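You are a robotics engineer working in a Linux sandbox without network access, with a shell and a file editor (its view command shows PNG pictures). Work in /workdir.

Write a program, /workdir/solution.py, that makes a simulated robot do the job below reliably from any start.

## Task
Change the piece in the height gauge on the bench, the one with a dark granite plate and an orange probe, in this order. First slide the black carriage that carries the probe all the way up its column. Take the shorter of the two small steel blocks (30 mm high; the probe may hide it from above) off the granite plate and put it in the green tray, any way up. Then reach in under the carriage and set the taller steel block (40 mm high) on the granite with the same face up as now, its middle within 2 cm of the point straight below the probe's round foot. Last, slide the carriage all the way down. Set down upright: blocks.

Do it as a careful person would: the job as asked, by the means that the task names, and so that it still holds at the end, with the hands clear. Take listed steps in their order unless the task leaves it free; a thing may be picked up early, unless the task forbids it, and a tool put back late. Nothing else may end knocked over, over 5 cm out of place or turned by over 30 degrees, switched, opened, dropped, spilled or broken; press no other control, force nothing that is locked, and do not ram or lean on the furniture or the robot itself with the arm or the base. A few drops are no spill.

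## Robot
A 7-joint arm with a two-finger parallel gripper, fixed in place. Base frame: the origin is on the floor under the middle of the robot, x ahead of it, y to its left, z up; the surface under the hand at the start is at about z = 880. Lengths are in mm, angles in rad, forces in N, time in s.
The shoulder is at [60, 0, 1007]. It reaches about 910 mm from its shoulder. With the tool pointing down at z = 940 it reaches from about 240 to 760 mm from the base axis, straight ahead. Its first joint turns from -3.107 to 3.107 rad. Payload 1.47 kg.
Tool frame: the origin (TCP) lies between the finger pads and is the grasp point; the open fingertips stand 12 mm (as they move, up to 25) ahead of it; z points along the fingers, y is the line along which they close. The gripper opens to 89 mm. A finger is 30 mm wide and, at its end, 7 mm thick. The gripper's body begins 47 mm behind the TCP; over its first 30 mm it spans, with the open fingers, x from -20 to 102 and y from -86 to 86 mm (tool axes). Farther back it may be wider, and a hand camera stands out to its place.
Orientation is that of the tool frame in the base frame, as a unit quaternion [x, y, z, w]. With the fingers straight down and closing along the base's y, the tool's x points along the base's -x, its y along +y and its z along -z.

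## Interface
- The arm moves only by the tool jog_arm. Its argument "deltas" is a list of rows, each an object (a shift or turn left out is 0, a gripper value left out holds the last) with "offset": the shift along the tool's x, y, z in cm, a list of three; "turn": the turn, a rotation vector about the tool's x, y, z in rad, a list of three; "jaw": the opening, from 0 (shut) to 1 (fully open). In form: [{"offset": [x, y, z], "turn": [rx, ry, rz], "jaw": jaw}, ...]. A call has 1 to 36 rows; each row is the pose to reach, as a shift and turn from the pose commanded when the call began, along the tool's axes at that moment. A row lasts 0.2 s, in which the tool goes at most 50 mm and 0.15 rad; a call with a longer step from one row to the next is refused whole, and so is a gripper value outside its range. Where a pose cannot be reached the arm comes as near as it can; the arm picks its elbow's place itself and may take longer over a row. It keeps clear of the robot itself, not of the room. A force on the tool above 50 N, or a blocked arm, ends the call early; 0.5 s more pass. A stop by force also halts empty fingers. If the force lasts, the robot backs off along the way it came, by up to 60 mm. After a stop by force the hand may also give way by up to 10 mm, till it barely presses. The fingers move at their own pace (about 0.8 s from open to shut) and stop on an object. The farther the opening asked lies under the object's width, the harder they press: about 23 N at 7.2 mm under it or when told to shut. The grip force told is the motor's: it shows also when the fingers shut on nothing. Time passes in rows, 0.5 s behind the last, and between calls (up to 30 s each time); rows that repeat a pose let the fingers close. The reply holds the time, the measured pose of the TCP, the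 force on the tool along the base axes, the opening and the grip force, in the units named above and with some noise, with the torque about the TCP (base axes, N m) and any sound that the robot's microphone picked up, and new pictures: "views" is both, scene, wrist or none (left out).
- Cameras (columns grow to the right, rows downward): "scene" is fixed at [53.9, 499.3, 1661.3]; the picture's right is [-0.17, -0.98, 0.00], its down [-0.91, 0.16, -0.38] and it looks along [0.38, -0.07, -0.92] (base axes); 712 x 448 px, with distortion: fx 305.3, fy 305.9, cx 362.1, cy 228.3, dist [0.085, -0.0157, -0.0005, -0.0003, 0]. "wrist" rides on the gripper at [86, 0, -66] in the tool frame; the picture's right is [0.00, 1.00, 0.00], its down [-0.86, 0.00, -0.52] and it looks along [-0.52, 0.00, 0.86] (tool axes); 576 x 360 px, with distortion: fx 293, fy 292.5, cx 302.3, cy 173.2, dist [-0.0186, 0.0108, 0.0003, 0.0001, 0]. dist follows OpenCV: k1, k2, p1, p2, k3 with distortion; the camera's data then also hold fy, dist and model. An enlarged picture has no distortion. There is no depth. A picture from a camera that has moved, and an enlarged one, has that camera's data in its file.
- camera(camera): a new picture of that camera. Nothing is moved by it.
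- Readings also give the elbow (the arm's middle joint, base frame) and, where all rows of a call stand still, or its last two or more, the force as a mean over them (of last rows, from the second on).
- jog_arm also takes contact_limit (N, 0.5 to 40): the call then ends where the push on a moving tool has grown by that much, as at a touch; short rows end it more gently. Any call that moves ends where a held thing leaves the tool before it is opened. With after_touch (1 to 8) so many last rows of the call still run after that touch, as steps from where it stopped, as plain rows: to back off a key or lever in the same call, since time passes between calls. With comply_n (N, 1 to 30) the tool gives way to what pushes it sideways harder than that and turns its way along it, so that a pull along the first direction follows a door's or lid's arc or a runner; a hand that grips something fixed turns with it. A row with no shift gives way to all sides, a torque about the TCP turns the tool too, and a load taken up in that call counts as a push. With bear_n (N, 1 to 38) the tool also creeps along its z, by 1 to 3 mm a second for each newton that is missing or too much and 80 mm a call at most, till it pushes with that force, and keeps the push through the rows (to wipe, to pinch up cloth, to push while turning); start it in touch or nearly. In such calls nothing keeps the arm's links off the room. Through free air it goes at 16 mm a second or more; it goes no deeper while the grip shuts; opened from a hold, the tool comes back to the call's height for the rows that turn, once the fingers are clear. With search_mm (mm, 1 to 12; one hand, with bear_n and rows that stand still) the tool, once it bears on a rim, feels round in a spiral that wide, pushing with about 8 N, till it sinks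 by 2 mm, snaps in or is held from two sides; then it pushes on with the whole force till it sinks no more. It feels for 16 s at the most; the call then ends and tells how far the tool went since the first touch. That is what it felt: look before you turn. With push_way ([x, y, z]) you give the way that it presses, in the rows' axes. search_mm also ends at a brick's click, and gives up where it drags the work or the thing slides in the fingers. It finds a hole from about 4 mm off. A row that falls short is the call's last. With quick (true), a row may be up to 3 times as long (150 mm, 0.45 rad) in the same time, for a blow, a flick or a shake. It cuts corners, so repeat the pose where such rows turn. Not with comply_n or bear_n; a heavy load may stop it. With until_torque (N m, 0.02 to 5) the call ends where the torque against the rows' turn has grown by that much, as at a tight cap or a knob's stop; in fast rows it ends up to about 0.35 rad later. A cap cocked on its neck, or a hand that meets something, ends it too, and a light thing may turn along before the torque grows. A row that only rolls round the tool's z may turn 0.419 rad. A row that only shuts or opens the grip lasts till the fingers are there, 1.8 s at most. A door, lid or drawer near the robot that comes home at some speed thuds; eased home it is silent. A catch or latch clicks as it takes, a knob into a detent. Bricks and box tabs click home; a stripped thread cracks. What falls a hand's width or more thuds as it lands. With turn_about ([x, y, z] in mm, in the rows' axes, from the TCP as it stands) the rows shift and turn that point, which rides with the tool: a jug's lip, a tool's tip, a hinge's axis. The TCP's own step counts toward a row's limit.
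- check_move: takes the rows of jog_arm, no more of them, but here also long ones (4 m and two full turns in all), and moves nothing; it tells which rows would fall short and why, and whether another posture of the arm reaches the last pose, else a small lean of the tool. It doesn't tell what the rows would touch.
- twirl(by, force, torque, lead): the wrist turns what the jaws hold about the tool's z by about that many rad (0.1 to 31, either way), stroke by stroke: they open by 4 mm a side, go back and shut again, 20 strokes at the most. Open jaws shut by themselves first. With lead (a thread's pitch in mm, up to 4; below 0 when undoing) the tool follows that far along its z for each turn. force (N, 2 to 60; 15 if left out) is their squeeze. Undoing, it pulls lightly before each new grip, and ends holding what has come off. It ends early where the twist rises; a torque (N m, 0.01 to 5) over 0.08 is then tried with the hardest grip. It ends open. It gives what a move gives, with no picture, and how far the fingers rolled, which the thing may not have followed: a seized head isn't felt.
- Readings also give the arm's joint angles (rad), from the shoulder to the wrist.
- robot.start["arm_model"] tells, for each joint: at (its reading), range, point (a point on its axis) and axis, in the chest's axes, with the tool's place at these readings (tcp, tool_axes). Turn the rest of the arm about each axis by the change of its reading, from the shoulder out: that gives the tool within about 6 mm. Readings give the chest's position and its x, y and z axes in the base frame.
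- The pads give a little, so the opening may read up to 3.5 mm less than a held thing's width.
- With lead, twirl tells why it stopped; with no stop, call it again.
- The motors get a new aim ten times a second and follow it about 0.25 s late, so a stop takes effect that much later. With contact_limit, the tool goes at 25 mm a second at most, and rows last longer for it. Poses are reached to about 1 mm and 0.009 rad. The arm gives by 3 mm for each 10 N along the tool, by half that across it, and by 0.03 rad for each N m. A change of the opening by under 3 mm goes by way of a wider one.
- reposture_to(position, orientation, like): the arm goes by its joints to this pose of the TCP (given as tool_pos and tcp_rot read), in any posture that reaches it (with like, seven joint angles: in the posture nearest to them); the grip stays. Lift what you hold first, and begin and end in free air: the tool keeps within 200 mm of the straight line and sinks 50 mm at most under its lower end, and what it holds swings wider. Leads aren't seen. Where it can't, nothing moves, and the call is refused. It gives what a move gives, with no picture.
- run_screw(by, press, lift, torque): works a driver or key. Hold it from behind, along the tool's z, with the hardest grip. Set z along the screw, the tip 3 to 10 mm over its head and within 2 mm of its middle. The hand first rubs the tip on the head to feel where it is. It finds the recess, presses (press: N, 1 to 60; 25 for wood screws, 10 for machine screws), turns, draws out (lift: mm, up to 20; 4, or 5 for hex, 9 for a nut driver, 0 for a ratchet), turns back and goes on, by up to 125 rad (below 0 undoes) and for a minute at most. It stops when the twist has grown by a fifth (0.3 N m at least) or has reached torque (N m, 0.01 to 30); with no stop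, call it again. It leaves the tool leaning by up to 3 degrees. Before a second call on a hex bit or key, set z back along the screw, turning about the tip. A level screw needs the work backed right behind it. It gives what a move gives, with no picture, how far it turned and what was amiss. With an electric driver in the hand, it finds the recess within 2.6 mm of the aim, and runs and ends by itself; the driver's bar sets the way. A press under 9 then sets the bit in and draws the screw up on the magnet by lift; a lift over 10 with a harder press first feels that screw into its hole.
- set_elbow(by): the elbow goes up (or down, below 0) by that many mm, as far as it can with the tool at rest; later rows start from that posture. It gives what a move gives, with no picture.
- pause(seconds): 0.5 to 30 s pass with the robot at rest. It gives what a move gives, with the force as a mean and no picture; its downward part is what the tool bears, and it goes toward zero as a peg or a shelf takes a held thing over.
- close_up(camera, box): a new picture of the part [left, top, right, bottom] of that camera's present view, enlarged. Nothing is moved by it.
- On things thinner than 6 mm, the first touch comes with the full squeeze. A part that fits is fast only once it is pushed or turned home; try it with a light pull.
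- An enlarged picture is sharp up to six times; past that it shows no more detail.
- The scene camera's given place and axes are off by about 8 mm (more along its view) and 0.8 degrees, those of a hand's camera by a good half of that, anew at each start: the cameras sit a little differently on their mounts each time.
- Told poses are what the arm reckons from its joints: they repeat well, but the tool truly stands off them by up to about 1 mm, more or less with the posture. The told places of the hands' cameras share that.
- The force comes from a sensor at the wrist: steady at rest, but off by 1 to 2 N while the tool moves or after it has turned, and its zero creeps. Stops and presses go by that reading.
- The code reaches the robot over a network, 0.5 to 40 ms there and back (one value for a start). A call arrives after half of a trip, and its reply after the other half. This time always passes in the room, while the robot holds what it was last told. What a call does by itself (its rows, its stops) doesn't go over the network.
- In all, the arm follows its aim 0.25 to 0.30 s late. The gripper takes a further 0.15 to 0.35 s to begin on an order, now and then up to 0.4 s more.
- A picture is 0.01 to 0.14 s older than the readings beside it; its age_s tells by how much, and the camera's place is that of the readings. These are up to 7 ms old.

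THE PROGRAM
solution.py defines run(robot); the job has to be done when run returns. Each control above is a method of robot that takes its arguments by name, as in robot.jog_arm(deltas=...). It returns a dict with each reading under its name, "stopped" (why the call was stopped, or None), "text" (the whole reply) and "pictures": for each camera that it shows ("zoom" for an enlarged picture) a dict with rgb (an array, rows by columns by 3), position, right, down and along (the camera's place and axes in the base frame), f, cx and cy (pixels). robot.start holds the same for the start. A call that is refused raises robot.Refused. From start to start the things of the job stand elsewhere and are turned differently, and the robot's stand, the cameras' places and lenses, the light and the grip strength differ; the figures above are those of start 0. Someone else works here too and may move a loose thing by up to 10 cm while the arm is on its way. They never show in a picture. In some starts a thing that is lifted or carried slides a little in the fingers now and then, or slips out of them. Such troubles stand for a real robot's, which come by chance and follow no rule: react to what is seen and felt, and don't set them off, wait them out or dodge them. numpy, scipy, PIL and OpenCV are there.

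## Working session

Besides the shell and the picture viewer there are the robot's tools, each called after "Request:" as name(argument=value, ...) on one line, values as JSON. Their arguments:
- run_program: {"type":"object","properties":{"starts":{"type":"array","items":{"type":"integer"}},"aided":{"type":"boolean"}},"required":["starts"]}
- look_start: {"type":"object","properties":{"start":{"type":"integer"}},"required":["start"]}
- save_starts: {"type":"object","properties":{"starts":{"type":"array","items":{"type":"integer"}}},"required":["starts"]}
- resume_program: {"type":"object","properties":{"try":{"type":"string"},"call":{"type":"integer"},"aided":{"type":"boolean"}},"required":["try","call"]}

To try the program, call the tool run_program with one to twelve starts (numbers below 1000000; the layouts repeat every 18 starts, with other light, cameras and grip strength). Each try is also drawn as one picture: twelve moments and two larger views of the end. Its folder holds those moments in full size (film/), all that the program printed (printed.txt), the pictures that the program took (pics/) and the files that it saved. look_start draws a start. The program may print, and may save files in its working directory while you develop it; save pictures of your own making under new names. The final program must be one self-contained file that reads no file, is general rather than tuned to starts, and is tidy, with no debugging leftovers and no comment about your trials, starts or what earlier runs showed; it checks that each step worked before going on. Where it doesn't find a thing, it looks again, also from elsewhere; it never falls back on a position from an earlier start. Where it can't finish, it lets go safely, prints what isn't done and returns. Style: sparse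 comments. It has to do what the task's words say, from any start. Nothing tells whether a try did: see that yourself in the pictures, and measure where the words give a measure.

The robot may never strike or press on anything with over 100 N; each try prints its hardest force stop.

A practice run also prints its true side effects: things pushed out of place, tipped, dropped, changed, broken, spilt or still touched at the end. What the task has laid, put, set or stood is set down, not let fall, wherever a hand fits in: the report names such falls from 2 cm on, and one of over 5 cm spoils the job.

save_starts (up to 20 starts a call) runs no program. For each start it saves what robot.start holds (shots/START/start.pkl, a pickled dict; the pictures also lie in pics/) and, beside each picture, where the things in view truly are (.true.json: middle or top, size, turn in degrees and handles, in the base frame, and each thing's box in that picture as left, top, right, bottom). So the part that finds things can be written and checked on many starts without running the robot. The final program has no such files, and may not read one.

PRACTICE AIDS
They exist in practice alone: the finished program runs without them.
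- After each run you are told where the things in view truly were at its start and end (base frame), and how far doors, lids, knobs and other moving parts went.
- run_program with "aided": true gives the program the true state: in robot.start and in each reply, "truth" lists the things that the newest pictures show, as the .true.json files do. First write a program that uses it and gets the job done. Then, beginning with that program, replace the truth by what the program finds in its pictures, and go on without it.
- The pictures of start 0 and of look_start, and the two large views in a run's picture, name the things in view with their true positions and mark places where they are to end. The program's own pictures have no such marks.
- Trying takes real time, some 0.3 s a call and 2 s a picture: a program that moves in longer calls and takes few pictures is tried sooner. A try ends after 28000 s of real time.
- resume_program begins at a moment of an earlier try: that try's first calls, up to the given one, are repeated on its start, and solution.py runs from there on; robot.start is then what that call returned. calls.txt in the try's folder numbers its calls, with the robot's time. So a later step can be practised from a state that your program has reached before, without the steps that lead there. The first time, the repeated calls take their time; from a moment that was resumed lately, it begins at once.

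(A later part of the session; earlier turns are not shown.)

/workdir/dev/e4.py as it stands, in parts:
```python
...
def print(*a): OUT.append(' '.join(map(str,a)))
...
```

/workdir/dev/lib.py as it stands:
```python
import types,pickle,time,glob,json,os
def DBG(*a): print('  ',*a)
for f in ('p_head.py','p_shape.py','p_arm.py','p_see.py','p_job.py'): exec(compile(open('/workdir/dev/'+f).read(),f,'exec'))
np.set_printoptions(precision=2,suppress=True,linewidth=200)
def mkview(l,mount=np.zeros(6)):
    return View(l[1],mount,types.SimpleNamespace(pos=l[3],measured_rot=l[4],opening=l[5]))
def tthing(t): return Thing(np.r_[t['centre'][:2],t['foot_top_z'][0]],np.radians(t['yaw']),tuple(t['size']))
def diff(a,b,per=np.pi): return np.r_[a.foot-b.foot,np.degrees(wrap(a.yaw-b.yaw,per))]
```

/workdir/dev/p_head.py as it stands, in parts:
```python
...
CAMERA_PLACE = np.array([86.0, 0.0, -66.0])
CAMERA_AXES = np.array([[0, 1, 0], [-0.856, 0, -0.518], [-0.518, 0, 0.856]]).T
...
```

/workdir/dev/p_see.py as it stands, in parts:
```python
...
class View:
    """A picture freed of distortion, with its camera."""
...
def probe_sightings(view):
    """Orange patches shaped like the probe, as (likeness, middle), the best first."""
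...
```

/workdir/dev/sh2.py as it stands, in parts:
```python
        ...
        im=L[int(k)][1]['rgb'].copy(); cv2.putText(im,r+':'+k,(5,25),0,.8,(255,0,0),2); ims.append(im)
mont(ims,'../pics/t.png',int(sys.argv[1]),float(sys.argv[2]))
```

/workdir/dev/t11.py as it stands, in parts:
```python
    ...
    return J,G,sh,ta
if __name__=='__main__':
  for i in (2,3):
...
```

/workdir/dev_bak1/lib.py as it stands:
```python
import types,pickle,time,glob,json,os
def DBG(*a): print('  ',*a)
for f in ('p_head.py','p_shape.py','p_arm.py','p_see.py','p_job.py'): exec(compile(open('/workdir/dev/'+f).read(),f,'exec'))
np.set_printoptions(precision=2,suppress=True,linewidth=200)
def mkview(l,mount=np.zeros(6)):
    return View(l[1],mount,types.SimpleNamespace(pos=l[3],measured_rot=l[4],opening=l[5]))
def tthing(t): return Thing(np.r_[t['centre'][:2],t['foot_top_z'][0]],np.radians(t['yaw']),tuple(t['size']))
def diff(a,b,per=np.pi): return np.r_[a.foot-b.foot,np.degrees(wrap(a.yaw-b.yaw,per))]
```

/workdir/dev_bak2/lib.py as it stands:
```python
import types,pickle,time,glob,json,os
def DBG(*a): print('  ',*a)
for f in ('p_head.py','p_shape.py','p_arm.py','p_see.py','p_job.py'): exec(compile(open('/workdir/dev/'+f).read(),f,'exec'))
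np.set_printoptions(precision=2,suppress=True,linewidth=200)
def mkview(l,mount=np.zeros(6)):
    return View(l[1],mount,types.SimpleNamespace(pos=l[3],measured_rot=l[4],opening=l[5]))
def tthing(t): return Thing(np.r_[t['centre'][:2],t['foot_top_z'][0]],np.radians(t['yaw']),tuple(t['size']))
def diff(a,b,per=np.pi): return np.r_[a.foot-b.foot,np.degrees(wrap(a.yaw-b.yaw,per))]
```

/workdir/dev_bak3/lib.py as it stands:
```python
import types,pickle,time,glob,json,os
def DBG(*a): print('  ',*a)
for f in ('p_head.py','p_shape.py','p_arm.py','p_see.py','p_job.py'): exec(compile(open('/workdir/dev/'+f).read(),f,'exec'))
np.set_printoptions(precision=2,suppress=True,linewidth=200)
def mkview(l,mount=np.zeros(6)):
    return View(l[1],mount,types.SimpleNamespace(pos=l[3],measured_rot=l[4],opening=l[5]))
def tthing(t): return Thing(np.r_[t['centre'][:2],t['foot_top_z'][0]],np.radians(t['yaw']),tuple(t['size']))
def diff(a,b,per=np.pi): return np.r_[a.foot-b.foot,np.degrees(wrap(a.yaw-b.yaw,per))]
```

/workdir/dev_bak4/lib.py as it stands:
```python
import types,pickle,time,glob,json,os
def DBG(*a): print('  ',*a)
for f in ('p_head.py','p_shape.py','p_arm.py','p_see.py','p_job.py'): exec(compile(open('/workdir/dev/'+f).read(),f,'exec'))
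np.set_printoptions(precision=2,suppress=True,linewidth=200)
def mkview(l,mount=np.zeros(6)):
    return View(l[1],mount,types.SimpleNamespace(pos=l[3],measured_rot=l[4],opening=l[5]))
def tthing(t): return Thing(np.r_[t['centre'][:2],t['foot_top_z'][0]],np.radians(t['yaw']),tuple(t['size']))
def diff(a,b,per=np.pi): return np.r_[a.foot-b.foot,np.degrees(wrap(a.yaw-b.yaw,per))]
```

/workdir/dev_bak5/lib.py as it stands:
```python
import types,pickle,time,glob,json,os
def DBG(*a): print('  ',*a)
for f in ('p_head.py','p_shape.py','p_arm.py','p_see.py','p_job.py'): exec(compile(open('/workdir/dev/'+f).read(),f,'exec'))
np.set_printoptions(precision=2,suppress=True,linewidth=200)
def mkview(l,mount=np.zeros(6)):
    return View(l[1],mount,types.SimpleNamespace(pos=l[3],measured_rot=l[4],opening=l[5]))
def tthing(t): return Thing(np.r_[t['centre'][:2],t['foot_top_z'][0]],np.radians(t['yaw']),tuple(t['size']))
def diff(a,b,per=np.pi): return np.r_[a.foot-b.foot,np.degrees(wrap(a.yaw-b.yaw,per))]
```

Request:
run_program(starts=[10800,10801,10802,10803,10805,10806,10808,10809,10810,10812,10813,10814])

```text
start 10800: the program ran to its end; ended at 257 s after 168 calls; force stops 0; side effects: none; picture: runs/027_start10800/film.png
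truly, at the start (base frame, mm): probe carriage middle [593.0, 596.0, 1107.0], slid to 40.0 (shut 0.0, open 90.0); setting block middle [570.0, 555.0, 945.0], turned 32.0 degrees; parts tray middle [177.0, 389.0, 905.0], turned -45.0 degrees; setting block middle [373.0, 270.0, 900.0], turned 147.0 degrees; probe spot top [551.0, 552.0, 930.0], turned -45.0 degrees
truly, at the end (base frame, mm): probe carriage middle [593.0, 596.0, 1057.0], slid to 90.0 (shut 0.0, open 90.0); setting block middle [180.0, 391.0, 899.0], turned 31.0 degrees; parts tray middle [177.0, 389.0, 905.0], turned -45.0 degrees; setting block middle [552.0, 552.0, 950.0], turned 114.0 degrees; probe spot top [551.0, 552.0, 930.0], turned -45.0 degrees; probe plunger middle [551.0, 552.0, 992.0], slid to 40.0 (shut 0.0, open 60.0); right swing clamp of pallet twenty-three middle [491.0, 841.0, 1134.0], turned to 0.0 degrees (shut 0.0, open 95.0); calibration pallet middle [250.0, 710.0, 953.0], turned -45.0 degrees; zero button middle [786.0, 553.0, 985.0], slid to -0.0 (shut 0.0, open 3.0); parts brush middle [643.0, 813.0, 897.0], turned 43.0 degrees; fixture pallet middle [478.0, 938.0, 1065.0], turned -45.0 degrees; cast housing middle [497.0, 957.0, 1102.0], turned -27.0 degrees; rubber stamp middle [764.0, 382.0, 919.0], turned -45.0 degrees
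truly, parts that move: probe carriage slides from 0 (shut) to 90 (open) mm: 40 at the start, -0 to 90 on the way, 90 at the end; probe plunger slides from 0 (shut) to 60 (open) mm: -0 at the start, -0 to 40 on the way, 40 at the end; right swing clamp of pallet twenty-three turns from 0 (shut) to 95 (open) degrees: 0 at the start, 0 to 0 on the way, 0 at the end; zero button slides from 0 (shut) to 3 (open) mm: -0 at the start, -0 to -0 on the way, -0 at the end; spray bottle trigger turns from 0 (shut) to 20 (open) degrees: -0 at the start, -0 to -0 on the way, -0 at the end; left swing clamp of pallet twenty-three turns from 0 (shut) to 95 (open) degrees: 0 at the start, 0 to 0 on the way, 0 at the end
Done: short block in the tray, tall block under the probe, carriage down.

start 10801: the program ran to its end; ended at 259 s after 168 calls; force stops 0; side effects: none; picture: runs/027_start10801/film.png
truly, at the start (base frame, mm): probe carriage middle [523.0, 596.0, 1107.0], slid to 40.0 (shut 0.0, open 90.0); setting block middle [481.0, 552.0, 945.0], turned -45.0 degrees; parts tray middle [181.0, 335.0, 905.0], turned -135.0 degrees; setting block middle [317.0, 52.0, 900.0], turned 5.0 degrees; probe spot top [481.0, 552.0, 930.0], turned -45.0 degrees; probe plunger middle [481.0, 552.0, 1002.0], slid to -0.0 (shut 0.0, open 60.0)
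truly, at the end (base frame, mm): probe carriage middle [523.0, 596.0, 1057.0], slid to 90.0 (shut 0.0, open 90.0); setting block middle [181.0, 329.0, 899.0], turned -45.0 degrees; parts tray middle [181.0, 335.0, 905.0], turned -135.0 degrees; setting block middle [482.0, 550.0, 950.0], turned 30.0 degrees; probe spot top [481.0, 552.0, 930.0], turned -45.0 degrees; probe plunger middle [481.0, 552.0, 992.0], slid to 40.0 (shut 0.0, open 60.0); calibration pallet middle [179.0, 710.0, 953.0], turned -45.0 degrees; parts brush middle [573.0, 813.0, 897.0], turned 43.0 degrees; fixture pallet middle [408.0, 938.0, 1065.0], turned -45.0 degrees; cast housing middle [426.0, 957.0, 1102.0], turned -27.0 degrees; rubber stamp middle [693.0, 382.0, 919.0], turned -45.0 degrees
truly, parts that move: probe carriage slides from 0 (shut) to 90 (open) mm: 40 at the start, -0 to 90 on the way, 90 at the end; probe plunger slides from 0 (shut) to 60 (open) mm: -0 at the start, -0 to 40 on the way, 40 at the end; right swing clamp of pallet twenty-three turns from 0 (shut) to 95 (open) degrees: 0 at the start, 0 to 0 on the way, 0 at the end; zero button slides from 0 (shut) to 3 (open) mm: -0 at the start, -0 to -0 on the way, -0 at the end; spray bottle trigger turns from 0 (shut) to 20 (open) degrees: -0 at the start, -0 to -0 on the way, -0 at the end
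Done: short block in the tray, tall block under the probe, carriage down.

start 10802: the program ran to its end; ended at 263 s after 180 calls; force stops 0; side effects: none; picture: runs/027_start10802/film.png
truly, at the start (base frame, mm): probe carriage middle [596.0, -522.0, 1107.0], slid to 40.0 (shut 0.0, open 90.0); setting block middle [552.0, -481.0, 945.0], turned -135.0 degrees; parts tray middle [342.0, -146.0, 905.0], turned -48.0 degrees; setting block middle [149.0, -267.0, 900.0], turned -60.0 degrees; probe spot top [552.0, -481.0, 930.0], turned -135.0 degrees
truly, at the end (base frame, mm): probe carriage middle [596.0, -522.0, 1057.0], slid to 90.0 (shut 0.0, open 90.0); setting block middle [343.0, -143.0, 899.0], turned -122.0 degrees; parts tray middle [342.0, -146.0, 905.0], turned -48.0 degrees; setting block middle [551.0, -478.0, 950.0], turned -70.0 degrees; probe spot top [552.0, -481.0, 930.0], turned -135.0 degrees; probe plunger middle [552.0, -481.0, 992.0], slid to 40.0 (shut 0.0, open 60.0); right swing clamp of pallet twenty-three middle [841.0, -420.0, 1134.0], turned to 0.0 degrees (shut 0.0, open 95.0); calibration pallet middle [710.0, -179.0, 953.0], turned -135.0 degrees; zero button middle [553.0, -715.0, 985.0], slid to -0.0 (shut 0.0, open 3.0); parts brush middle [813.0, -573.0, 897.0], turned -47.0 degrees; fixture pallet middle [938.0, -407.0, 1065.0], turned -135.0 degrees; cast housing middle [957.0, -426.0, 1102.0], turned -117.0 degrees; rubber stamp middle [382.0, -693.0, 919.0], turned -135.0 degrees
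truly, parts that move: probe carriage slides from 0 (shut) to 90 (open) mm: 40 at the start, -0 to 90 on the way, 90 at the end; probe plunger slides from 0 (shut) to 60 (open) mm: -0 at the start, -0 to 40 on the way, 40 at the end; zero button slides from 0 (shut) to 3 (open) mm: -0 at the start, -0 to -0 on the way, -0 at the end; right swing clamp of pallet twenty-three turns from 0 (shut) to 95 (open) degrees: 0 at the start, 0 to 0 on the way, 0 at the end; spray bottle trigger turns from 0 (shut) to 20 (open) degrees: -0 at the start, -0 to -0 on the way, -0 at the end; left swing clamp of pallet twenty-three turns from 0 (shut) to 95 (open) degrees: 0 at the start, 0 to 0 on the way, 0 at the end
Done: short block in the tray, tall block under the probe, carriage down.

start 10803: the program ran to its end; ended at 254 s after 163 calls; force stops 0; side effects: none; picture: runs/027_start10803/film.png
truly, at the start (base frame, mm): probe carriage middle [593.0, 526.0, 1107.0], slid to 40.0 (shut 0.0, open 90.0); setting block middle [551.0, 481.0, 945.0], turned -45.0 degrees; parts tray middle [161.0, 289.0, 905.0], turned 49.0 degrees; setting block middle [558.0, 36.0, 900.0], turned 168.0 degrees; probe spot top [551.0, 481.0, 930.0], turned -45.0 degrees
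truly, at the end (base frame, mm): probe carriage middle [593.0, 526.0, 1057.0], slid to 90.0 (shut 0.0, open 90.0); setting block middle [160.0, 287.0, 899.0], turned -57.0 degrees; parts tray middle [161.0, 289.0, 905.0], turned 49.0 degrees; setting block middle [551.0, 480.0, 950.0], turned -162.0 degrees; probe spot top [551.0, 481.0, 930.0], turned -45.0 degrees; probe plunger middle [551.0, 481.0, 992.0], slid to 40.0 (shut 0.0, open 60.0); calibration pallet middle [250.0, 639.0, 953.0], turned -45.0 degrees; zero button middle [786.0, 482.0, 985.0], slid to -0.0 (shut 0.0, open 3.0); parts brush middle [643.0, 743.0, 897.0], turned 43.0 degrees; fixture pallet middle [478.0, 867.0, 1065.0], turned -45.0 degrees; rubber stamp middle [764.0, 311.0, 919.0], turned -45.0 degrees
truly, parts that move: probe carriage slides from 0 (shut) to 90 (open) mm: 40 at the start, -0 to 90 on the way, 90 at the end; probe plunger slides from 0 (shut) to 60 (open) mm: -0 at the start, -0 to 40 on the way, 40 at the end; zero button slides from 0 (shut) to 3 (open) mm: -0 at the start, -0 to -0 on the way, -0 at the end; spray bottle trigger turns from 0 (shut) to 20 (open) degrees: -0 at the start, -0 to -0 on the way, -0 at the end; right swing clamp of pallet twenty-three turns from 0 (shut) to 95 (open) degrees: 0 at the start, 0 to 0 on the way, 0 at the end
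Done: short block in the tray, tall block under the probe, carriage down.

start 10805: the program ran to its end; ended at 255 s after 164 calls; force stops 0; side effects: none; picture: runs/027_start10805/film.png
truly, at the start (base frame, mm): probe carriage middle [593.0, 596.0, 1107.0], slid to 40.0 (shut 0.0, open 90.0); setting block middle [532.0, 549.0, 945.0], turned 72.0 degrees; parts tray middle [177.0, 389.0, 905.0], turned -45.0 degrees; setting block middle [423.0, 129.0, 900.0], turned -46.0 degrees; probe spot top [551.0, 552.0, 930.0], turned -45.0 degrees
truly, at the end (base frame, mm): probe carriage middle [593.0, 596.0, 1057.0], slid to 90.0 (shut 0.0, open 90.0); setting block middle [179.0, 391.0, 899.0], turned 73.0 degrees; parts tray middle [177.0, 389.0, 905.0], turned -45.0 degrees; setting block middle [548.0, 551.0, 950.0], turned -67.0 degrees; probe spot top [551.0, 552.0, 930.0], turned -45.0 degrees; probe plunger middle [551.0, 552.0, 992.0], slid to 40.0 (shut 0.0, open 60.0); right swing clamp of pallet twenty-three middle [491.0, 841.0, 1134.0], turned to 0.0 degrees (shut 0.0, open 95.0); calibration pallet middle [250.0, 710.0, 953.0], turned -45.0 degrees; zero button middle [786.0, 553.0, 985.0], slid to -0.0 (shut 0.0, open 3.0); parts brush middle [643.0, 813.0, 897.0], turned 43.0 degrees; fixture pallet middle [478.0, 938.0, 1065.0], turned -45.0 degrees; cast housing middle [497.0, 957.0, 1102.0], turned -27.0 degrees; rubber stamp middle [764.0, 382.0, 919.0], turned -45.0 degrees
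truly, parts that move: probe carriage slides from 0 (shut) to 90 (open) mm: 40 at the start, -0 to 90 on the way, 90 at the end; probe plunger slides from 0 (shut) to 60 (open) mm: -0 at the start, -0 to 40 on the way, 40 at the end; right swing clamp of pallet twenty-three turns from 0 (shut) to 95 (open) degrees: 0 at the start, 0 to 0 on the way, 0 at the end; zero button slides from 0 (shut) to 3 (open) mm: -0 at the start, -0 to -0 on the way, -0 at the end; spray bottle trigger turns from 0 (shut) to 20 (open) degrees: -0 at the start, -0 to -0 on the way, -0 at the end
Done: short block in the tray, tall block under the probe, carriage down.

start 10806: the program ran to its end; ended at 308 s after 199 calls; force stops 0; side effects: none; picture: runs/027_start10806/film.png
truly, at the start (base frame, mm): probe carriage middle [526.0, -664.0, 1107.0], slid to 40.0 (shut 0.0, open 90.0); setting block middle [484.0, -612.0, 945.0], turned -84.0 degrees; parts tray middle [318.0, -247.0, 905.0], turned -135.0 degrees; setting block middle [52.0, -556.0, 900.0], turned -99.0 degrees; probe spot top [481.0, -622.0, 930.0], turned -135.0 degrees
truly, at the end (base frame, mm): probe carriage middle [526.0, -664.0, 1057.0], slid to 90.0 (shut 0.0, open 90.0); setting block middle [318.0, -247.0, 899.0], turned -80.0 degrees; parts tray middle [318.0, -247.0, 905.0], turned -135.0 degrees; setting block middle [479.0, -623.0, 950.0], turned -85.0 degrees; probe spot top [481.0, -622.0, 930.0], turned -135.0 degrees; probe plunger middle [481.0, -622.0, 992.0], slid to 40.0 (shut 0.0, open 60.0); right swing clamp of pallet twenty-three middle [771.0, -561.0, 1134.0], turned to 0.0 degrees (shut 0.0, open 95.0); calibration pallet middle [639.0, -321.0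, 953.0], turned -135.0 degrees; parts brush middle [743.0, -714.0, 897.0], turned -47.0 degrees; fixture pallet middle [867.0, -549.0, 1065.0], turned -135.0 degrees; rubber stamp middle [311.0, -834.0, 919.0], turned -135.0 degrees; cast housing middle [886.0, -568.0, 1102.0], turned -117.0 degrees
truly, parts that move: probe carriage slides from 0 (shut) to 90 (open) mm: 40 at the start, -0 to 90 on the way, 90 at the end; probe plunger slides from 0 (shut) to 60 (open) mm: -0 at the start, -0 to 40 on the way, 40 at the end; right swing clamp of pallet twenty-three turns from 0 (shut) to 95 (open) degrees: 0 at the start, 0 to 0 on the way, 0 at the end; left swing clamp of pallet twenty-three turns from 0 (shut) to 95 (open) degrees: 0 at the start, 0 to 0 on the way, 0 at the end; zero button slides from 0 (shut) to 3 (open) mm: -0 at the start, -0 to -0 on the way, -0 at the end; spray bottle trigger turns from 0 (shut) to 20 (open) degrees: -0 at the start, -0 to -0 on the way, -0 at the end
Done: short block in the tray, tall block under the probe, carriage down.

start 10808: the program ran to its end; ended at 256 s after 167 calls; force stops 0; side effects: none; picture: runs/027_start10808/film.png
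truly, at the start (base frame, mm): probe carriage middle [522.0, 596.0, 1107.0], slid to 40.0 (shut 0.0, open 90.0); setting block middle [481.0, 552.0, 945.0], turned -45.0 degrees; parts tray middle [106.0, 389.0, 905.0], turned -45.0 degrees; setting block middle [434.0, 150.0, 900.0], turned 45.0 degrees; probe spot top [481.0, 552.0, 930.0], turned -45.0 degrees
truly, at the end (base frame, mm): probe carriage middle [522.0, 596.0, 1057.0], slid to 90.0 (shut 0.0, open 90.0); setting block middle [109.0, 392.0, 899.0], turned -45.0 degrees; parts tray middle [106.0, 389.0, 905.0], turned -45.0 degrees; setting block middle [480.0, 550.0, 950.0], turned 30.0 degrees; probe spot top [481.0, 552.0, 930.0], turned -45.0 degrees; probe plunger middle [481.0, 552.0, 992.0], slid to 40.0 (shut 0.0, open 60.0); right swing clamp of pallet twenty-three middle [420.0, 841.0, 1134.0], turned to 0.0 degrees (shut 0.0, open 95.0); calibration pallet middle [179.0, 710.0, 953.0], turned -45.0 degrees; zero button middle [715.0, 553.0, 985.0], slid to -0.0 (shut 0.0, open 3.0); parts brush middle [572.0, 813.0, 897.0], turned 43.0 degrees; fixture pallet middle [407.0, 938.0, 1065.0], turned -45.0 degrees; cast housing middle [426.0, 957.0, 1102.0], turned -27.0 degrees; rubber stamp middle [693.0, 382.0, 919.0], turned -45.0 degrees
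truly, parts that move: probe carriage slides from 0 (shut) to 90 (open) mm: 40 at the start, -0 to 90 on the way, 90 at the end; probe plunger slides from 0 (shut) to 60 (open) mm: -0 at the start, -0 to 40 on the way, 40 at the end; right swing clamp of pallet twenty-three turns from 0 (shut) to 95 (open) degrees: 0 at the start, 0 to 0 on the way, 0 at the end; zero button slides from 0 (shut) to 3 (open) mm: -0 at the start, -0 to -0 on the way, -0 at the end; spray bottle trigger turns from 0 (shut) to 20 (open) degrees: -0 at the start, -0 to -0 on the way, -0 at the end; left swing clamp of pallet twenty-three turns from 0 (shut) to 95 (open) degrees: 0 at the start, 0 to 0 on the way, 0 at the end
Done: short block in the tray, tall block under the probe, carriage down.

start 10809: the program ran to its end; ended at 252 s after 163 calls; force stops 0; side effects: none; picture: runs/027_start10809/film.png
truly, at the start (base frame, mm): probe carriage middle [664.0, 526.0, 1107.0], slid to 40.0 (shut 0.0, open 90.0); setting block middle [622.0, 481.0, 945.0], turned -45.0 degrees; parts tray middle [247.0, 318.0, 905.0], turned -45.0 degrees; setting block middle [527.0, 188.0, 900.0], turned -170.0 degrees; probe spot top [622.0, 481.0, 930.0], turned -45.0 degrees
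truly, at the end (base frame, mm): probe carriage middle [664.0, 526.0, 1057.0], slid to 90.0 (shut 0.0, open 90.0); setting block middle [246.0, 316.0, 899.0], turned -46.0 degrees; parts tray middle [247.0, 318.0, 905.0], turned -45.0 degrees; setting block middle [623.0, 482.0, 950.0], turned -166.0 degrees; probe spot top [622.0, 481.0, 930.0], turned -45.0 degrees; probe plunger middle [622.0, 481.0, 992.0], slid to 40.0 (shut 0.0, open 60.0); right swing clamp of pallet twenty-three middle [561.0, 771.0, 1134.0], turned to 0.0 degrees (shut 0.0, open 95.0); calibration pallet middle [320.0, 639.0, 953.0], turned -45.0 degrees; zero button middle [856.0, 482.0, 985.0], slid to -0.0 (shut 0.0, open 3.0); parts brush middle [714.0, 743.0, 897.0], turned 43.0 degrees; fixture pallet middle [549.0, 867.0, 1065.0], turned -45.0 degrees; cast housing middle [567.0, 886.0, 1102.0], turned -27.0 degrees; rubber stamp middle [834.0, 311.0, 919.0], turned -45.0 degrees
truly, parts that move: probe carriage slides from 0 (shut) to 90 (open) mm: 40 at the start, -0 to 90 on the way, 90 at the end; probe plunger slides from 0 (shut) to 60 (open) mm: -0 at the start, -0 to 40 on the way, 40 at the end; right swing clamp of pallet twenty-three turns from 0 (shut) to 95 (open) degrees: 0 at the start, 0 to 0 on the way, 0 at the end; zero button slides from 0 (shut) to 3 (open) mm: -0 at the start, -0 to -0 on the way, -0 at the end; spray bottle trigger turns from 0 (shut) to 20 (open) degrees: -0 at the start, -0 to -0 on the way, -0 at the end
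Done: short block in the tray, tall block under the probe, carriage down.

start 10810: the program ran to its end; ended at 258 s after 165 calls; force stops 0; side effects: none; picture: runs/027_start10810/film.png
truly, at the start (base frame, mm): probe carriage middle [664.0, 526.0, 1107.0], slid to 40.0 (shut 0.0, open 90.0); setting block middle [639.0, 480.0, 945.0], turned 23.0 degrees; parts tray middle [247.0, 318.0, 905.0], turned -45.0 degrees; setting block middle [459.0, 284.0, 900.0], turned 180.0 degrees; probe spot top [622.0, 481.0, 930.0], turned -45.0 degrees
truly, at the end (base frame, mm): probe carriage middle [664.0, 526.0, 1057.0], slid to 90.0 (shut 0.0, open 90.0); setting block middle [243.0, 319.0, 899.0], turned 24.0 degrees; parts tray middle [247.0, 318.0, 905.0], turned -45.0 degrees; setting block middle [620.0, 482.0, 950.0], turned -166.0 degrees; probe spot top [622.0, 481.0, 930.0], turned -45.0 degrees; probe plunger middle [622.0, 481.0, 992.0], slid to 40.0 (shut 0.0, open 60.0); calibration pallet middle [320.0, 639.0, 953.0], turned -45.0 degrees; zero button middle [856.0, 482.0, 985.0], slid to -0.0 (shut 0.0, open 3.0); parts brush middle [714.0, 743.0, 897.0], turned 43.0 degrees; rubber stamp middle [834.0, 311.0, 919.0], turned -45.0 degrees
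truly, parts that move: probe carriage slides from 0 (shut) to 90 (open) mm: 40 at the start, -0 to 90 on the way, 90 at the end; probe plunger slides from 0 (shut) to 60 (open) mm: -0 at the start, -0 to 40 on the way, 40 at the end; right swing clamp of pallet twenty-three turns from 0 (shut) to 95 (open) degrees: 0 at the start, 0 to 0 on the way, 0 at the end; zero button slides from 0 (shut) to 3 (open) mm: -0 at the start, -0 to -0 on the way, -0 at the end; spray bottle trigger turns from 0 (shut) to 20 (open) degrees: -0 at the start, -0 to -0 on the way, -0 at the end
Done: short block in the tray, tall block under the probe, carriage down.

start 10812: the program ran to its end; ended at 255 s after 162 calls; force stops 0; side effects: none; picture: runs/027_start10812/film.png
truly, at the start (base frame, mm): probe carriage middle [841.0, 102.0, 1107.0], slid to 40.0 (shut 0.0, open 90.0); setting block middle [783.0, 87.0, 945.0], turned -25.0 degrees; parts tray middle [400.0, 250.0, 905.0], turned -90.0 degrees; setting block middle [420.0, 48.0, 900.0], turned -105.0 degrees; probe spot top [780.0, 100.0, 930.0], turned -90.0 degrees
truly, at the end (base frame, mm): probe carriage middle [841.0, 102.0, 1057.0], slid to 90.0 (shut 0.0, open 90.0); setting block middle [404.0, 249.0, 899.0], turned -25.0 degrees; parts tray middle [400.0, 250.0, 905.0], turned -90.0 degrees; setting block middle [779.0, 100.0, 950.0], turned -106.0 degrees; probe spot top [780.0, 100.0, 930.0], turned -90.0 degrees; probe plunger middle [780.0, 100.0, 992.0], slid to 40.0 (shut 0.0, open 60.0); right swing clamp of pallet twenty-three middle [942.0, 347.0, 1134.0], turned to 0.0 degrees (shut 0.0, open 95.0); calibration pallet middle [679.0, 425.0, 953.0], turned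 -90.0 degrees; zero button middle [946.0, -65.0, 985.0], slid to -0.0 (shut 0.0, open 3.0); parts brush middle [1030.0, 220.0, 897.0], turned -2.0 degrees; fixture pallet middle [1002.0, 425.0, 1065.0], turned -90.0 degrees; cast housing middle [1028.0, 425.0, 1102.0], turned -72.0 degrees; rubber stamp middle [810.0, -170.0, 919.0], turned -90.0 degrees
truly, parts that move: probe carriage slides from 0 (shut) to 90 (open) mm: 40 at the start, -0 to 90 on the way, 90 at the end; probe plunger slides from 0 (shut) to 60 (open) mm: -0 at the start, -0 to 40 on the way, 40 at the end; right swing clamp of pallet twenty-three turns from 0 (shut) to 95 (open) degrees: 0 at the start, 0 to 0 on the way, 0 at the end; zero button slides from 0 (shut) to 3 (open) mm: -0 at the start, -0 to -0 on the way, -0 at the end; left swing clamp of pallet twenty-three turns from 0 (shut) to 95 (open) degrees: 0 at the start, 0 to 0 on the way, 0 at the end; spray bottle trigger turns from 0 (shut) to 20 (open) degrees: -0 at the start, -0 to -0 on the way, -0 at the end
Done: short block in the tray, tall block under the probe, carriage down.

start 10813: the program ran to its end; ended at 262 s after 165 calls; force stops 0; side effects: none; picture: runs/027_start10813/film.png
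truly, at the start (base frame, mm): probe carriage middle [593.0, 526.0, 1107.0], slid to 40.0 (shut 0.0, open 90.0); setting block middle [567.0, 475.0, 945.0], turned -155.0 degrees; parts tray middle [177.0, 318.0, 905.0], turned -45.0 degrees; setting block middle [332.0, 132.0, 900.0], turned 136.0 degrees; probe spot top [551.0, 481.0, 930.0], turned -45.0 degrees
truly, at the end (base frame, mm): probe carriage middle [593.0, 526.0, 1057.0], slid to 90.0 (shut 0.0, open 90.0); setting block middle [174.0, 316.0, 899.0], turned -157.0 degrees; parts tray middle [177.0, 318.0, 905.0], turned -45.0 degrees; setting block middle [552.0, 480.0, 950.0], turned 108.0 degrees; probe spot top [551.0, 481.0, 930.0], turned -45.0 degrees; probe plunger middle [551.0, 481.0, 992.0], slid to 40.0 (shut 0.0, open 60.0); right swing clamp of pallet twenty-three middle [491.0, 771.0, 1134.0], turned to 0.0 degrees (shut 0.0, open 95.0); calibration pallet middle [250.0, 639.0, 953.0], turned -45.0 degrees; zero button middle [786.0, 482.0, 985.0], slid to -0.0 (shut 0.0, open 3.0); parts brush middle [643.0, 743.0, 897.0], turned 43.0 degrees; fixture pallet middle [478.0, 867.0, 1065.0], turned -45.0 degrees; cast housing middle [497.0, 886.0, 1102.0], turned -27.0 degrees; rubber stamp middle [764.0, 311.0, 919.0], turned -45.0 degrees
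truly, parts that move: probe carriage slides from 0 (shut) to 90 (open) mm: 40 at the start, -0 to 90 on the way, 90 at the end; probe plunger slides from 0 (shut) to 60 (open) mm: -0 at the start, -0 to 40 on the way, 40 at the end; right swing clamp of pallet twenty-three turns from 0 (shut) to 95 (open) degrees: 0 at the start, 0 to 0 on the way, 0 at the end; zero button slides from 0 (shut) to 3 (open) mm: -0 at the start, -0 to -0 on the way, -0 at the end; spray bottle trigger turns from 0 (shut) to 20 (open) degrees: -0 at the start, -0 to -0 on the way, -0 at the end; left swing clamp of pallet twenty-three turns from 0 (shut) to 95 (open) degrees: 0 at the start, 0 to 0 on the way, 0 at the end
Done: short block in the tray, tall block under the probe, carriage down.

start 10814: the program ran to its end; ended at 245 s after 161 calls; force stops 0; side effects: none; picture: runs/027_start10814/film.png
truly, at the start (base frame, mm): probe carriage middle [522.0, 596.0, 1107.0], slid to 40.0 (shut 0.0, open 90.0); setting block middle [481.0, 552.0, 945.0], turned -45.0 degrees; parts tray middle [117.0, 342.0, 905.0], turned -44.0 degrees; setting block middle [341.0, 246.0, 900.0], turned 108.0 degrees; probe spot top [481.0, 552.0, 930.0], turned -45.0 degrees
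truly, at the end (base frame, mm): probe carriage middle [522.0, 596.0, 1057.0], slid to 90.0 (shut 0.0, open 90.0); setting block middle [116.0, 340.0, 899.0], turned -45.0 degrees; parts tray middle [117.0, 342.0, 905.0], turned -44.0 degrees; setting block middle [480.0, 551.0, 950.0], turned 119.0 degrees; probe spot top [481.0, 552.0, 930.0], turned -45.0 degrees; probe plunger middle [481.0, 552.0, 992.0], slid to 40.0 (shut 0.0, open 60.0); calibration pallet middle [179.0, 710.0, 953.0], turned -45.0 degrees; zero button middle [715.0, 553.0, 985.0], slid to -0.0 (shut 0.0, open 3.0); parts brush middle [572.0, 813.0, 897.0], turned 43.0 degrees; rubber stamp middle [693.0, 382.0, 919.0], turned -45.0 degrees
truly, parts that move: probe carriage slides from 0 (shut) to 90 (open) mm: 40 at the start, -0 to 90 on the way, 90 at the end; probe plunger slides from 0 (shut) to 60 (open) mm: -0 at the start, -0 to 40 on the way, 40 at the end; zero button slides from 0 (shut) to 3 (open) mm: -0 at the start, -0 to -0 on the way, -0 at the end; spray bottle trigger turns from 0 (shut) to 20 (open) degrees: -0 at the start, -0 to -0 on the way, -0 at the end; right swing clamp of pallet twenty-three turns from 0 (shut) to 95 (open) degrees: 0 at the start, 0 to 0 on the way, 0 at the end
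Done: short block in the tray, tall block under the probe, carriage down.
```

```bash
cd /workdir/runs; for s in 10803 10802 10806; do echo $s; awk '{c=substr($4,1,2); m["jo"]="j"; m["pa"]=""; m["ca"]="C"; m["cl"]="Z"; m["re"]="R"; printf "%s", m[c]}' 027_start$s/calls.txt; echo; done; ls 027_start10802/pics | grep png | tr '\n' ' '; python3 - <<'EOF'
import glob,cv2,numpy as np
for s in (10802,10806):
    fs=sorted(glob.glob(f'/workdir/runs/027_start{s}/pics/*wrist.png'))[8:]
    ims=[]
    for f in fs:
        im=cv2.resize(cv2.imread(f),(256,160),interpolation=cv2.INTER_AREA); cv2.putText(im,f.split('/')[-1][:3],(3,14),0,0.5,(0,255,255),1); ims.append(im)
    while len(ims)%6: ims.append(ims[0]*0)
    cv2.imwrite(f'/workdir/pics/m{s}.png',np.vstack([np.hstack(ims[i:i+6]) for i in range(0,len(ims),6)]))
EOF
```

```text
10803
CjCjCjCCjCjCZjCZjCjjjjjjjjjCjCZjjCZjjCZjjCjjjjjjjCZjCZjCZjjCjjjCjjjjCZjCZjjjCZjCZjCZjjCjjjjjjjCZjCZjCZjjCjjjjjjjCZjCZjCjjjjjjjjjjCC
10802
CjCjCjRCCjjCjCZjCZjjCjjjjjjjjjCjCZjjCZjCZjjCjjjjjjjCZjCZjCZjjCjjCZjCZjCZjjCjjjCjjjjCZjCZjCZjCZjRCZjjCjjjjjjjCZjCZjCZjjCjjjjjjjCZjCZjCjjjjjjjjjCC
10806
CjjCjCjCjCjCjCjCjRCCjCjCZjjjCZjCjjjjjjjjjCjCZjjCZjjCZjjCjjCZjCZjCZjjCjjjjjjjCZjCZjRCZjjCjjjCjjjjCZjCZjCZjCZjCZjjCjjjjjjjCZjRCZjCZjjCjjjjjjjCZjjCZjCjjjjjjjjjCC
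000_scene.png 000_wrist.png 001_scene.png 004_wrist.png 008_wrist.png 013_wrist.png 014_scene.png 018_wrist.png 022_wrist.png 023_zoom.png 027_wrist.png 028_zoom.png 033_wrist.png 048_wrist.png 051_wrist.png 052_zoom.png 057_wrist.png 058_zoom.png 062_wrist.png 063_zoom.png 067_wrist.png 079_wrist.png 080_zoom.png 084_wrist.png 085_zoom.png 088_wrist.png 089_zoom.png 094_wrist.png 099_wrist.png 100_zoom.png 103_wrist.png 104_zoom.png 108_wrist.png 109_zoom.png 113_wrist.png 119_wrist.png 126_wrist.png 127_zoom.png 131_wrist.png 132_zoom.png 135_wrist.png 136_zoom.png 140_wrist.png 141_zoom.png 145_wrist.png 146_zoom.png 151_wrist.png 161_wrist.png 162_zoom.png 166_wrist.png 167_zoom.png 170_wrist.png 171_zoom.png 175_wrist.png 186_wrist.png 187_zoom.png 190_wrist.png 191_zoom.png 195_wrist.png 207_wrist.png 210_wrist.png 
```

View /workdir/pics/m10802.png

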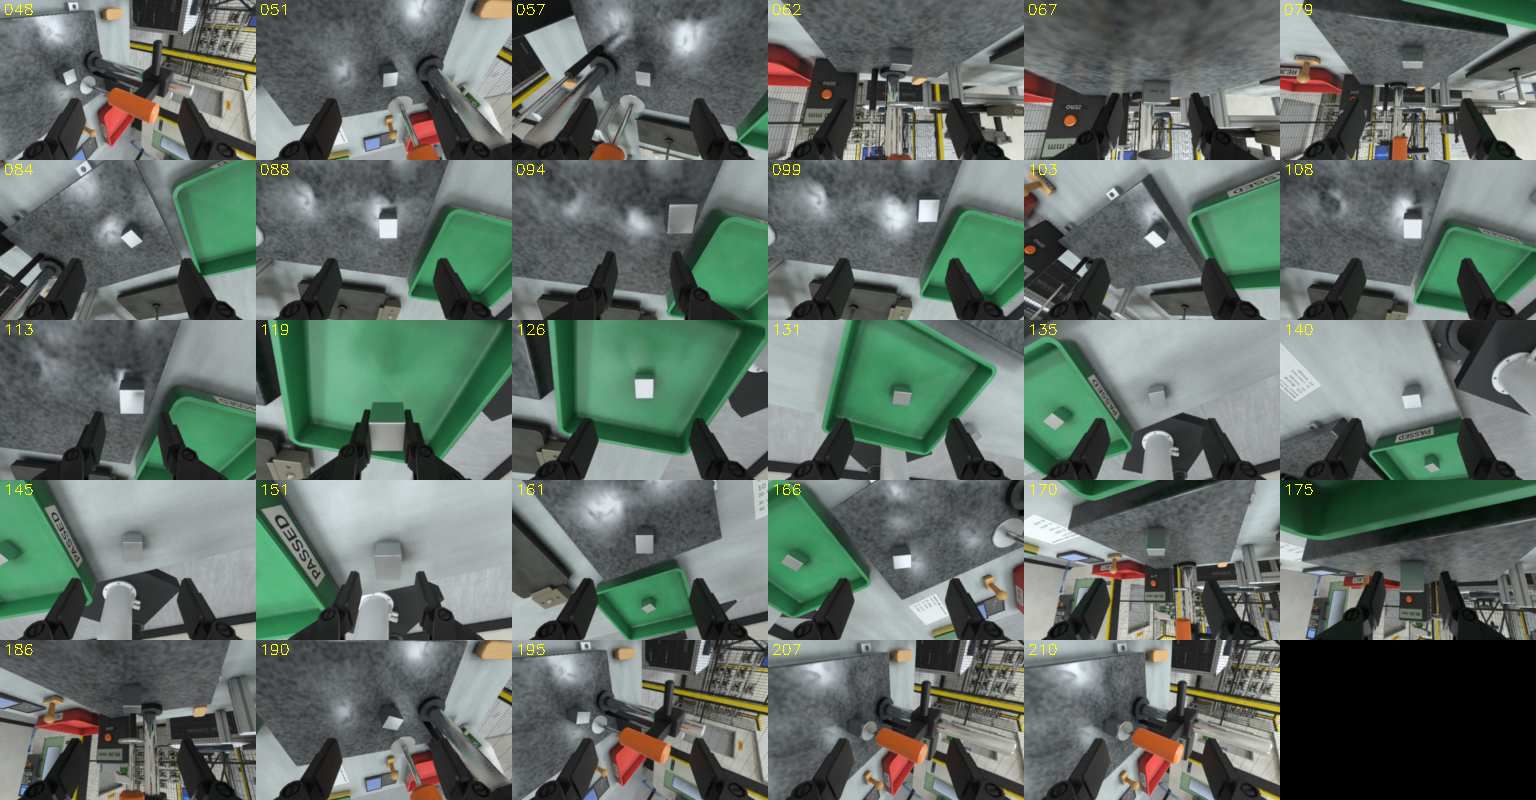

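View /workdir/pics/m10806.png

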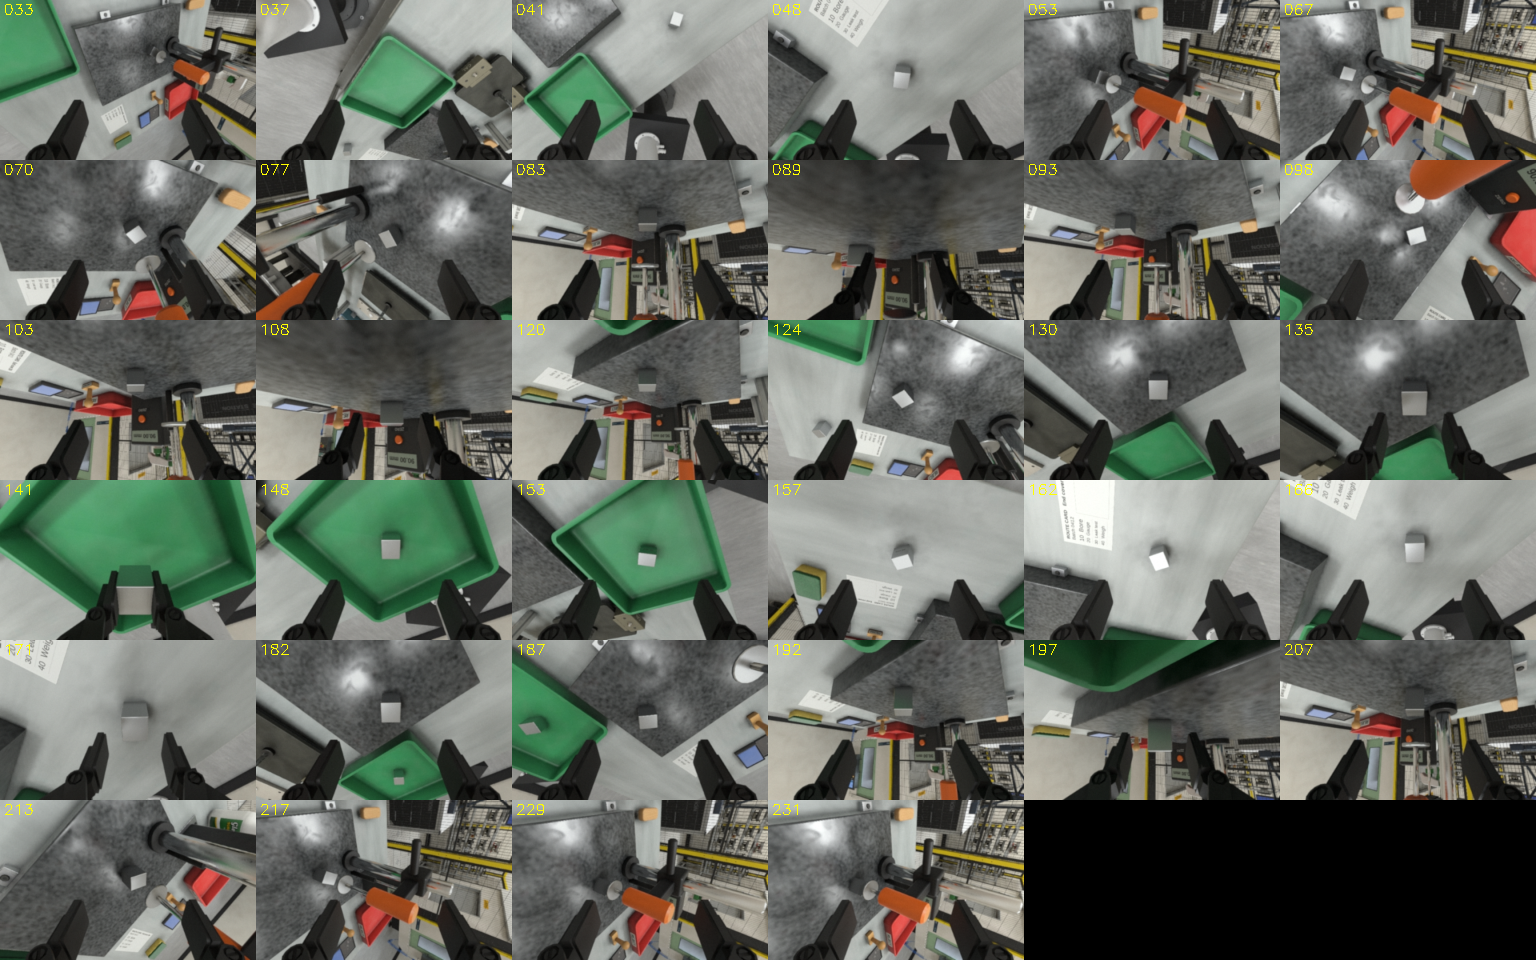

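```bash
cd /workdir/dev; ls ../runs/027_start10806/pics | head -24 | tr '\n' ' '; cat ../runs/027_start10806/pics/005_wrist.json; echo; cat > t27.py <<'EOF'
from lib import *
import sys
def load(f):
    p=json.load(open(f.replace('.png','.json'))); p['rgb']=cv2.imread(f)[...,::-1]; return p
d='../runs/027_start10806/pics/'
p0=load(d+'000_wrist.png'); print({k:v for k,v in p0.items() if k!='rgb'})
EOF
python3 t27.py; head -34 ../runs/027_start10806/calls.txt | tr '\n' ';'
```

```text
000_scene.json 000_scene.png 000_wrist.json 000_wrist.png 001_scene.json 001_scene.png 006_wrist.json 006_wrist.png 010_wrist.json 010_wrist.png 013_wrist.json 013_wrist.png 017_wrist.json 017_wrist.png 021_wrist.json 021_wrist.png 025_wrist.json 025_wrist.png 028_wrist.json 028_wrist.png 033_wrist.json 033_wrist.png 034_scene.json 034_scene.png 
{'position': [294.8, -129.5, 1327.1], 'right': [-0.0014, 1.0, -0.0006], 'down': [0.8557, 0.0014, 0.5174], 'along': [0.5174, 0.0002, -0.8557], 'f': 293.0, 'cx': 302.3, 'cy': 173.2, 'fy': 292.5, 'dist': [-0.0186, 0.0108, 0.0003, 0.0001, 0], 'model': 'radial', 'age_s': 0.046}
1 0.0 s camera;2 5.7 s jog_arm;3 6.9 s jog_arm;4 7.9 s pause;5 8.0 s camera;6 9.9 s jog_arm;7 11.0 s pause;8 11.0 s camera;9 14.0 s jog_arm;10 15.1 s pause;11 15.1 s camera;12 17.1 s jog_arm;13 18.1 s pause;14 18.1 s camera;15 23.2 s jog_arm;16 24.2 s pause;17 24.2 s camera;18 27.8 s jog_arm;19 28.9 s pause;20 28.9 s camera;21 32.3 s jog_arm;22 33.3 s pause;23 33.4 s camera;24 36.8 s jog_arm;25 38.2 s reposture_to;26 39.3 s pause;27 39.3 s camera;28 39.9 s camera;29 42.8 s jog_arm;30 43.8 s pause;31 43.9 s camera;32 49.4 s jog_arm;33 50.4 s pause;34 50.4 s camera;cat: ../runs/027_start10806/pics/005_wrist.json: No such file or directory
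```

```bash
cd /workdir/dev; cat > t27.py <<'EOF'
from lib import *
import sys
def load(f):
    p=json.load(open(f.replace('.png','.json'))); p['rgb']=cv2.imread(f)[...,::-1]; return p
def wview(f):
    p=load(f); ax=np.column_stack([p[k] for k in ('right','down','along')]); u,_,vt=np.linalg.svd(ax@CAMERA_AXES.T); R=u@vt
    return View(p,np.zeros(6),types.SimpleNamespace(pos=np.array(p['position'])-R@CAMERA_PLACE,measured_rot=R,opening=88.7))
if __name__=='__main__':
  d='../runs/027_start10806/pics/'
  sv=View(load(d+'001_scene.png')); print(probe_sightings(sv))
  fs=sorted(glob.glob(d+'*wrist.png'))[1:9]; V=[wview(f) for f in fs]
  for v in V: print(v.tool_pos,probe_sightings(v))
  ims=[cv2.resize(cv2.imread(f),(480,300)) for f in [d+'001_scene.png']+fs]
  cv2.imwrite('../pics/t.png',np.vstack([np.hstack(ims[i:i+3]) for i in (0,3,6)]))
EOF
python3 t27.py
```

```text
[]
[ 459.2    -1.08 1221.42] []
[ 410.08 -192.71 1220.71] []
[ 410.6   191.51 1221.51] []
[ 275.49  336.01 1220.71] []
[ 275.01 -336.99 1221.03] [(np.float64(0.8269024651661308), array([ 477.72, -621.95, 1099.  ]))]
[ 254.41 -477.35 1228.16] [(np.float64(0.8033409263477601), array([ 483.14, -623.97, 1099.  ]))]
[ 315.78 -413.34 1285.59] [(np.float64(0.7278911564625851), array([ 479.36, -625.27, 1099.  ]))]
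[ 393.72 -369.81 1227.33] [(np.float64(0.8380917961691362), array([ 483.86, -627.75, 1099.  ]))]
```

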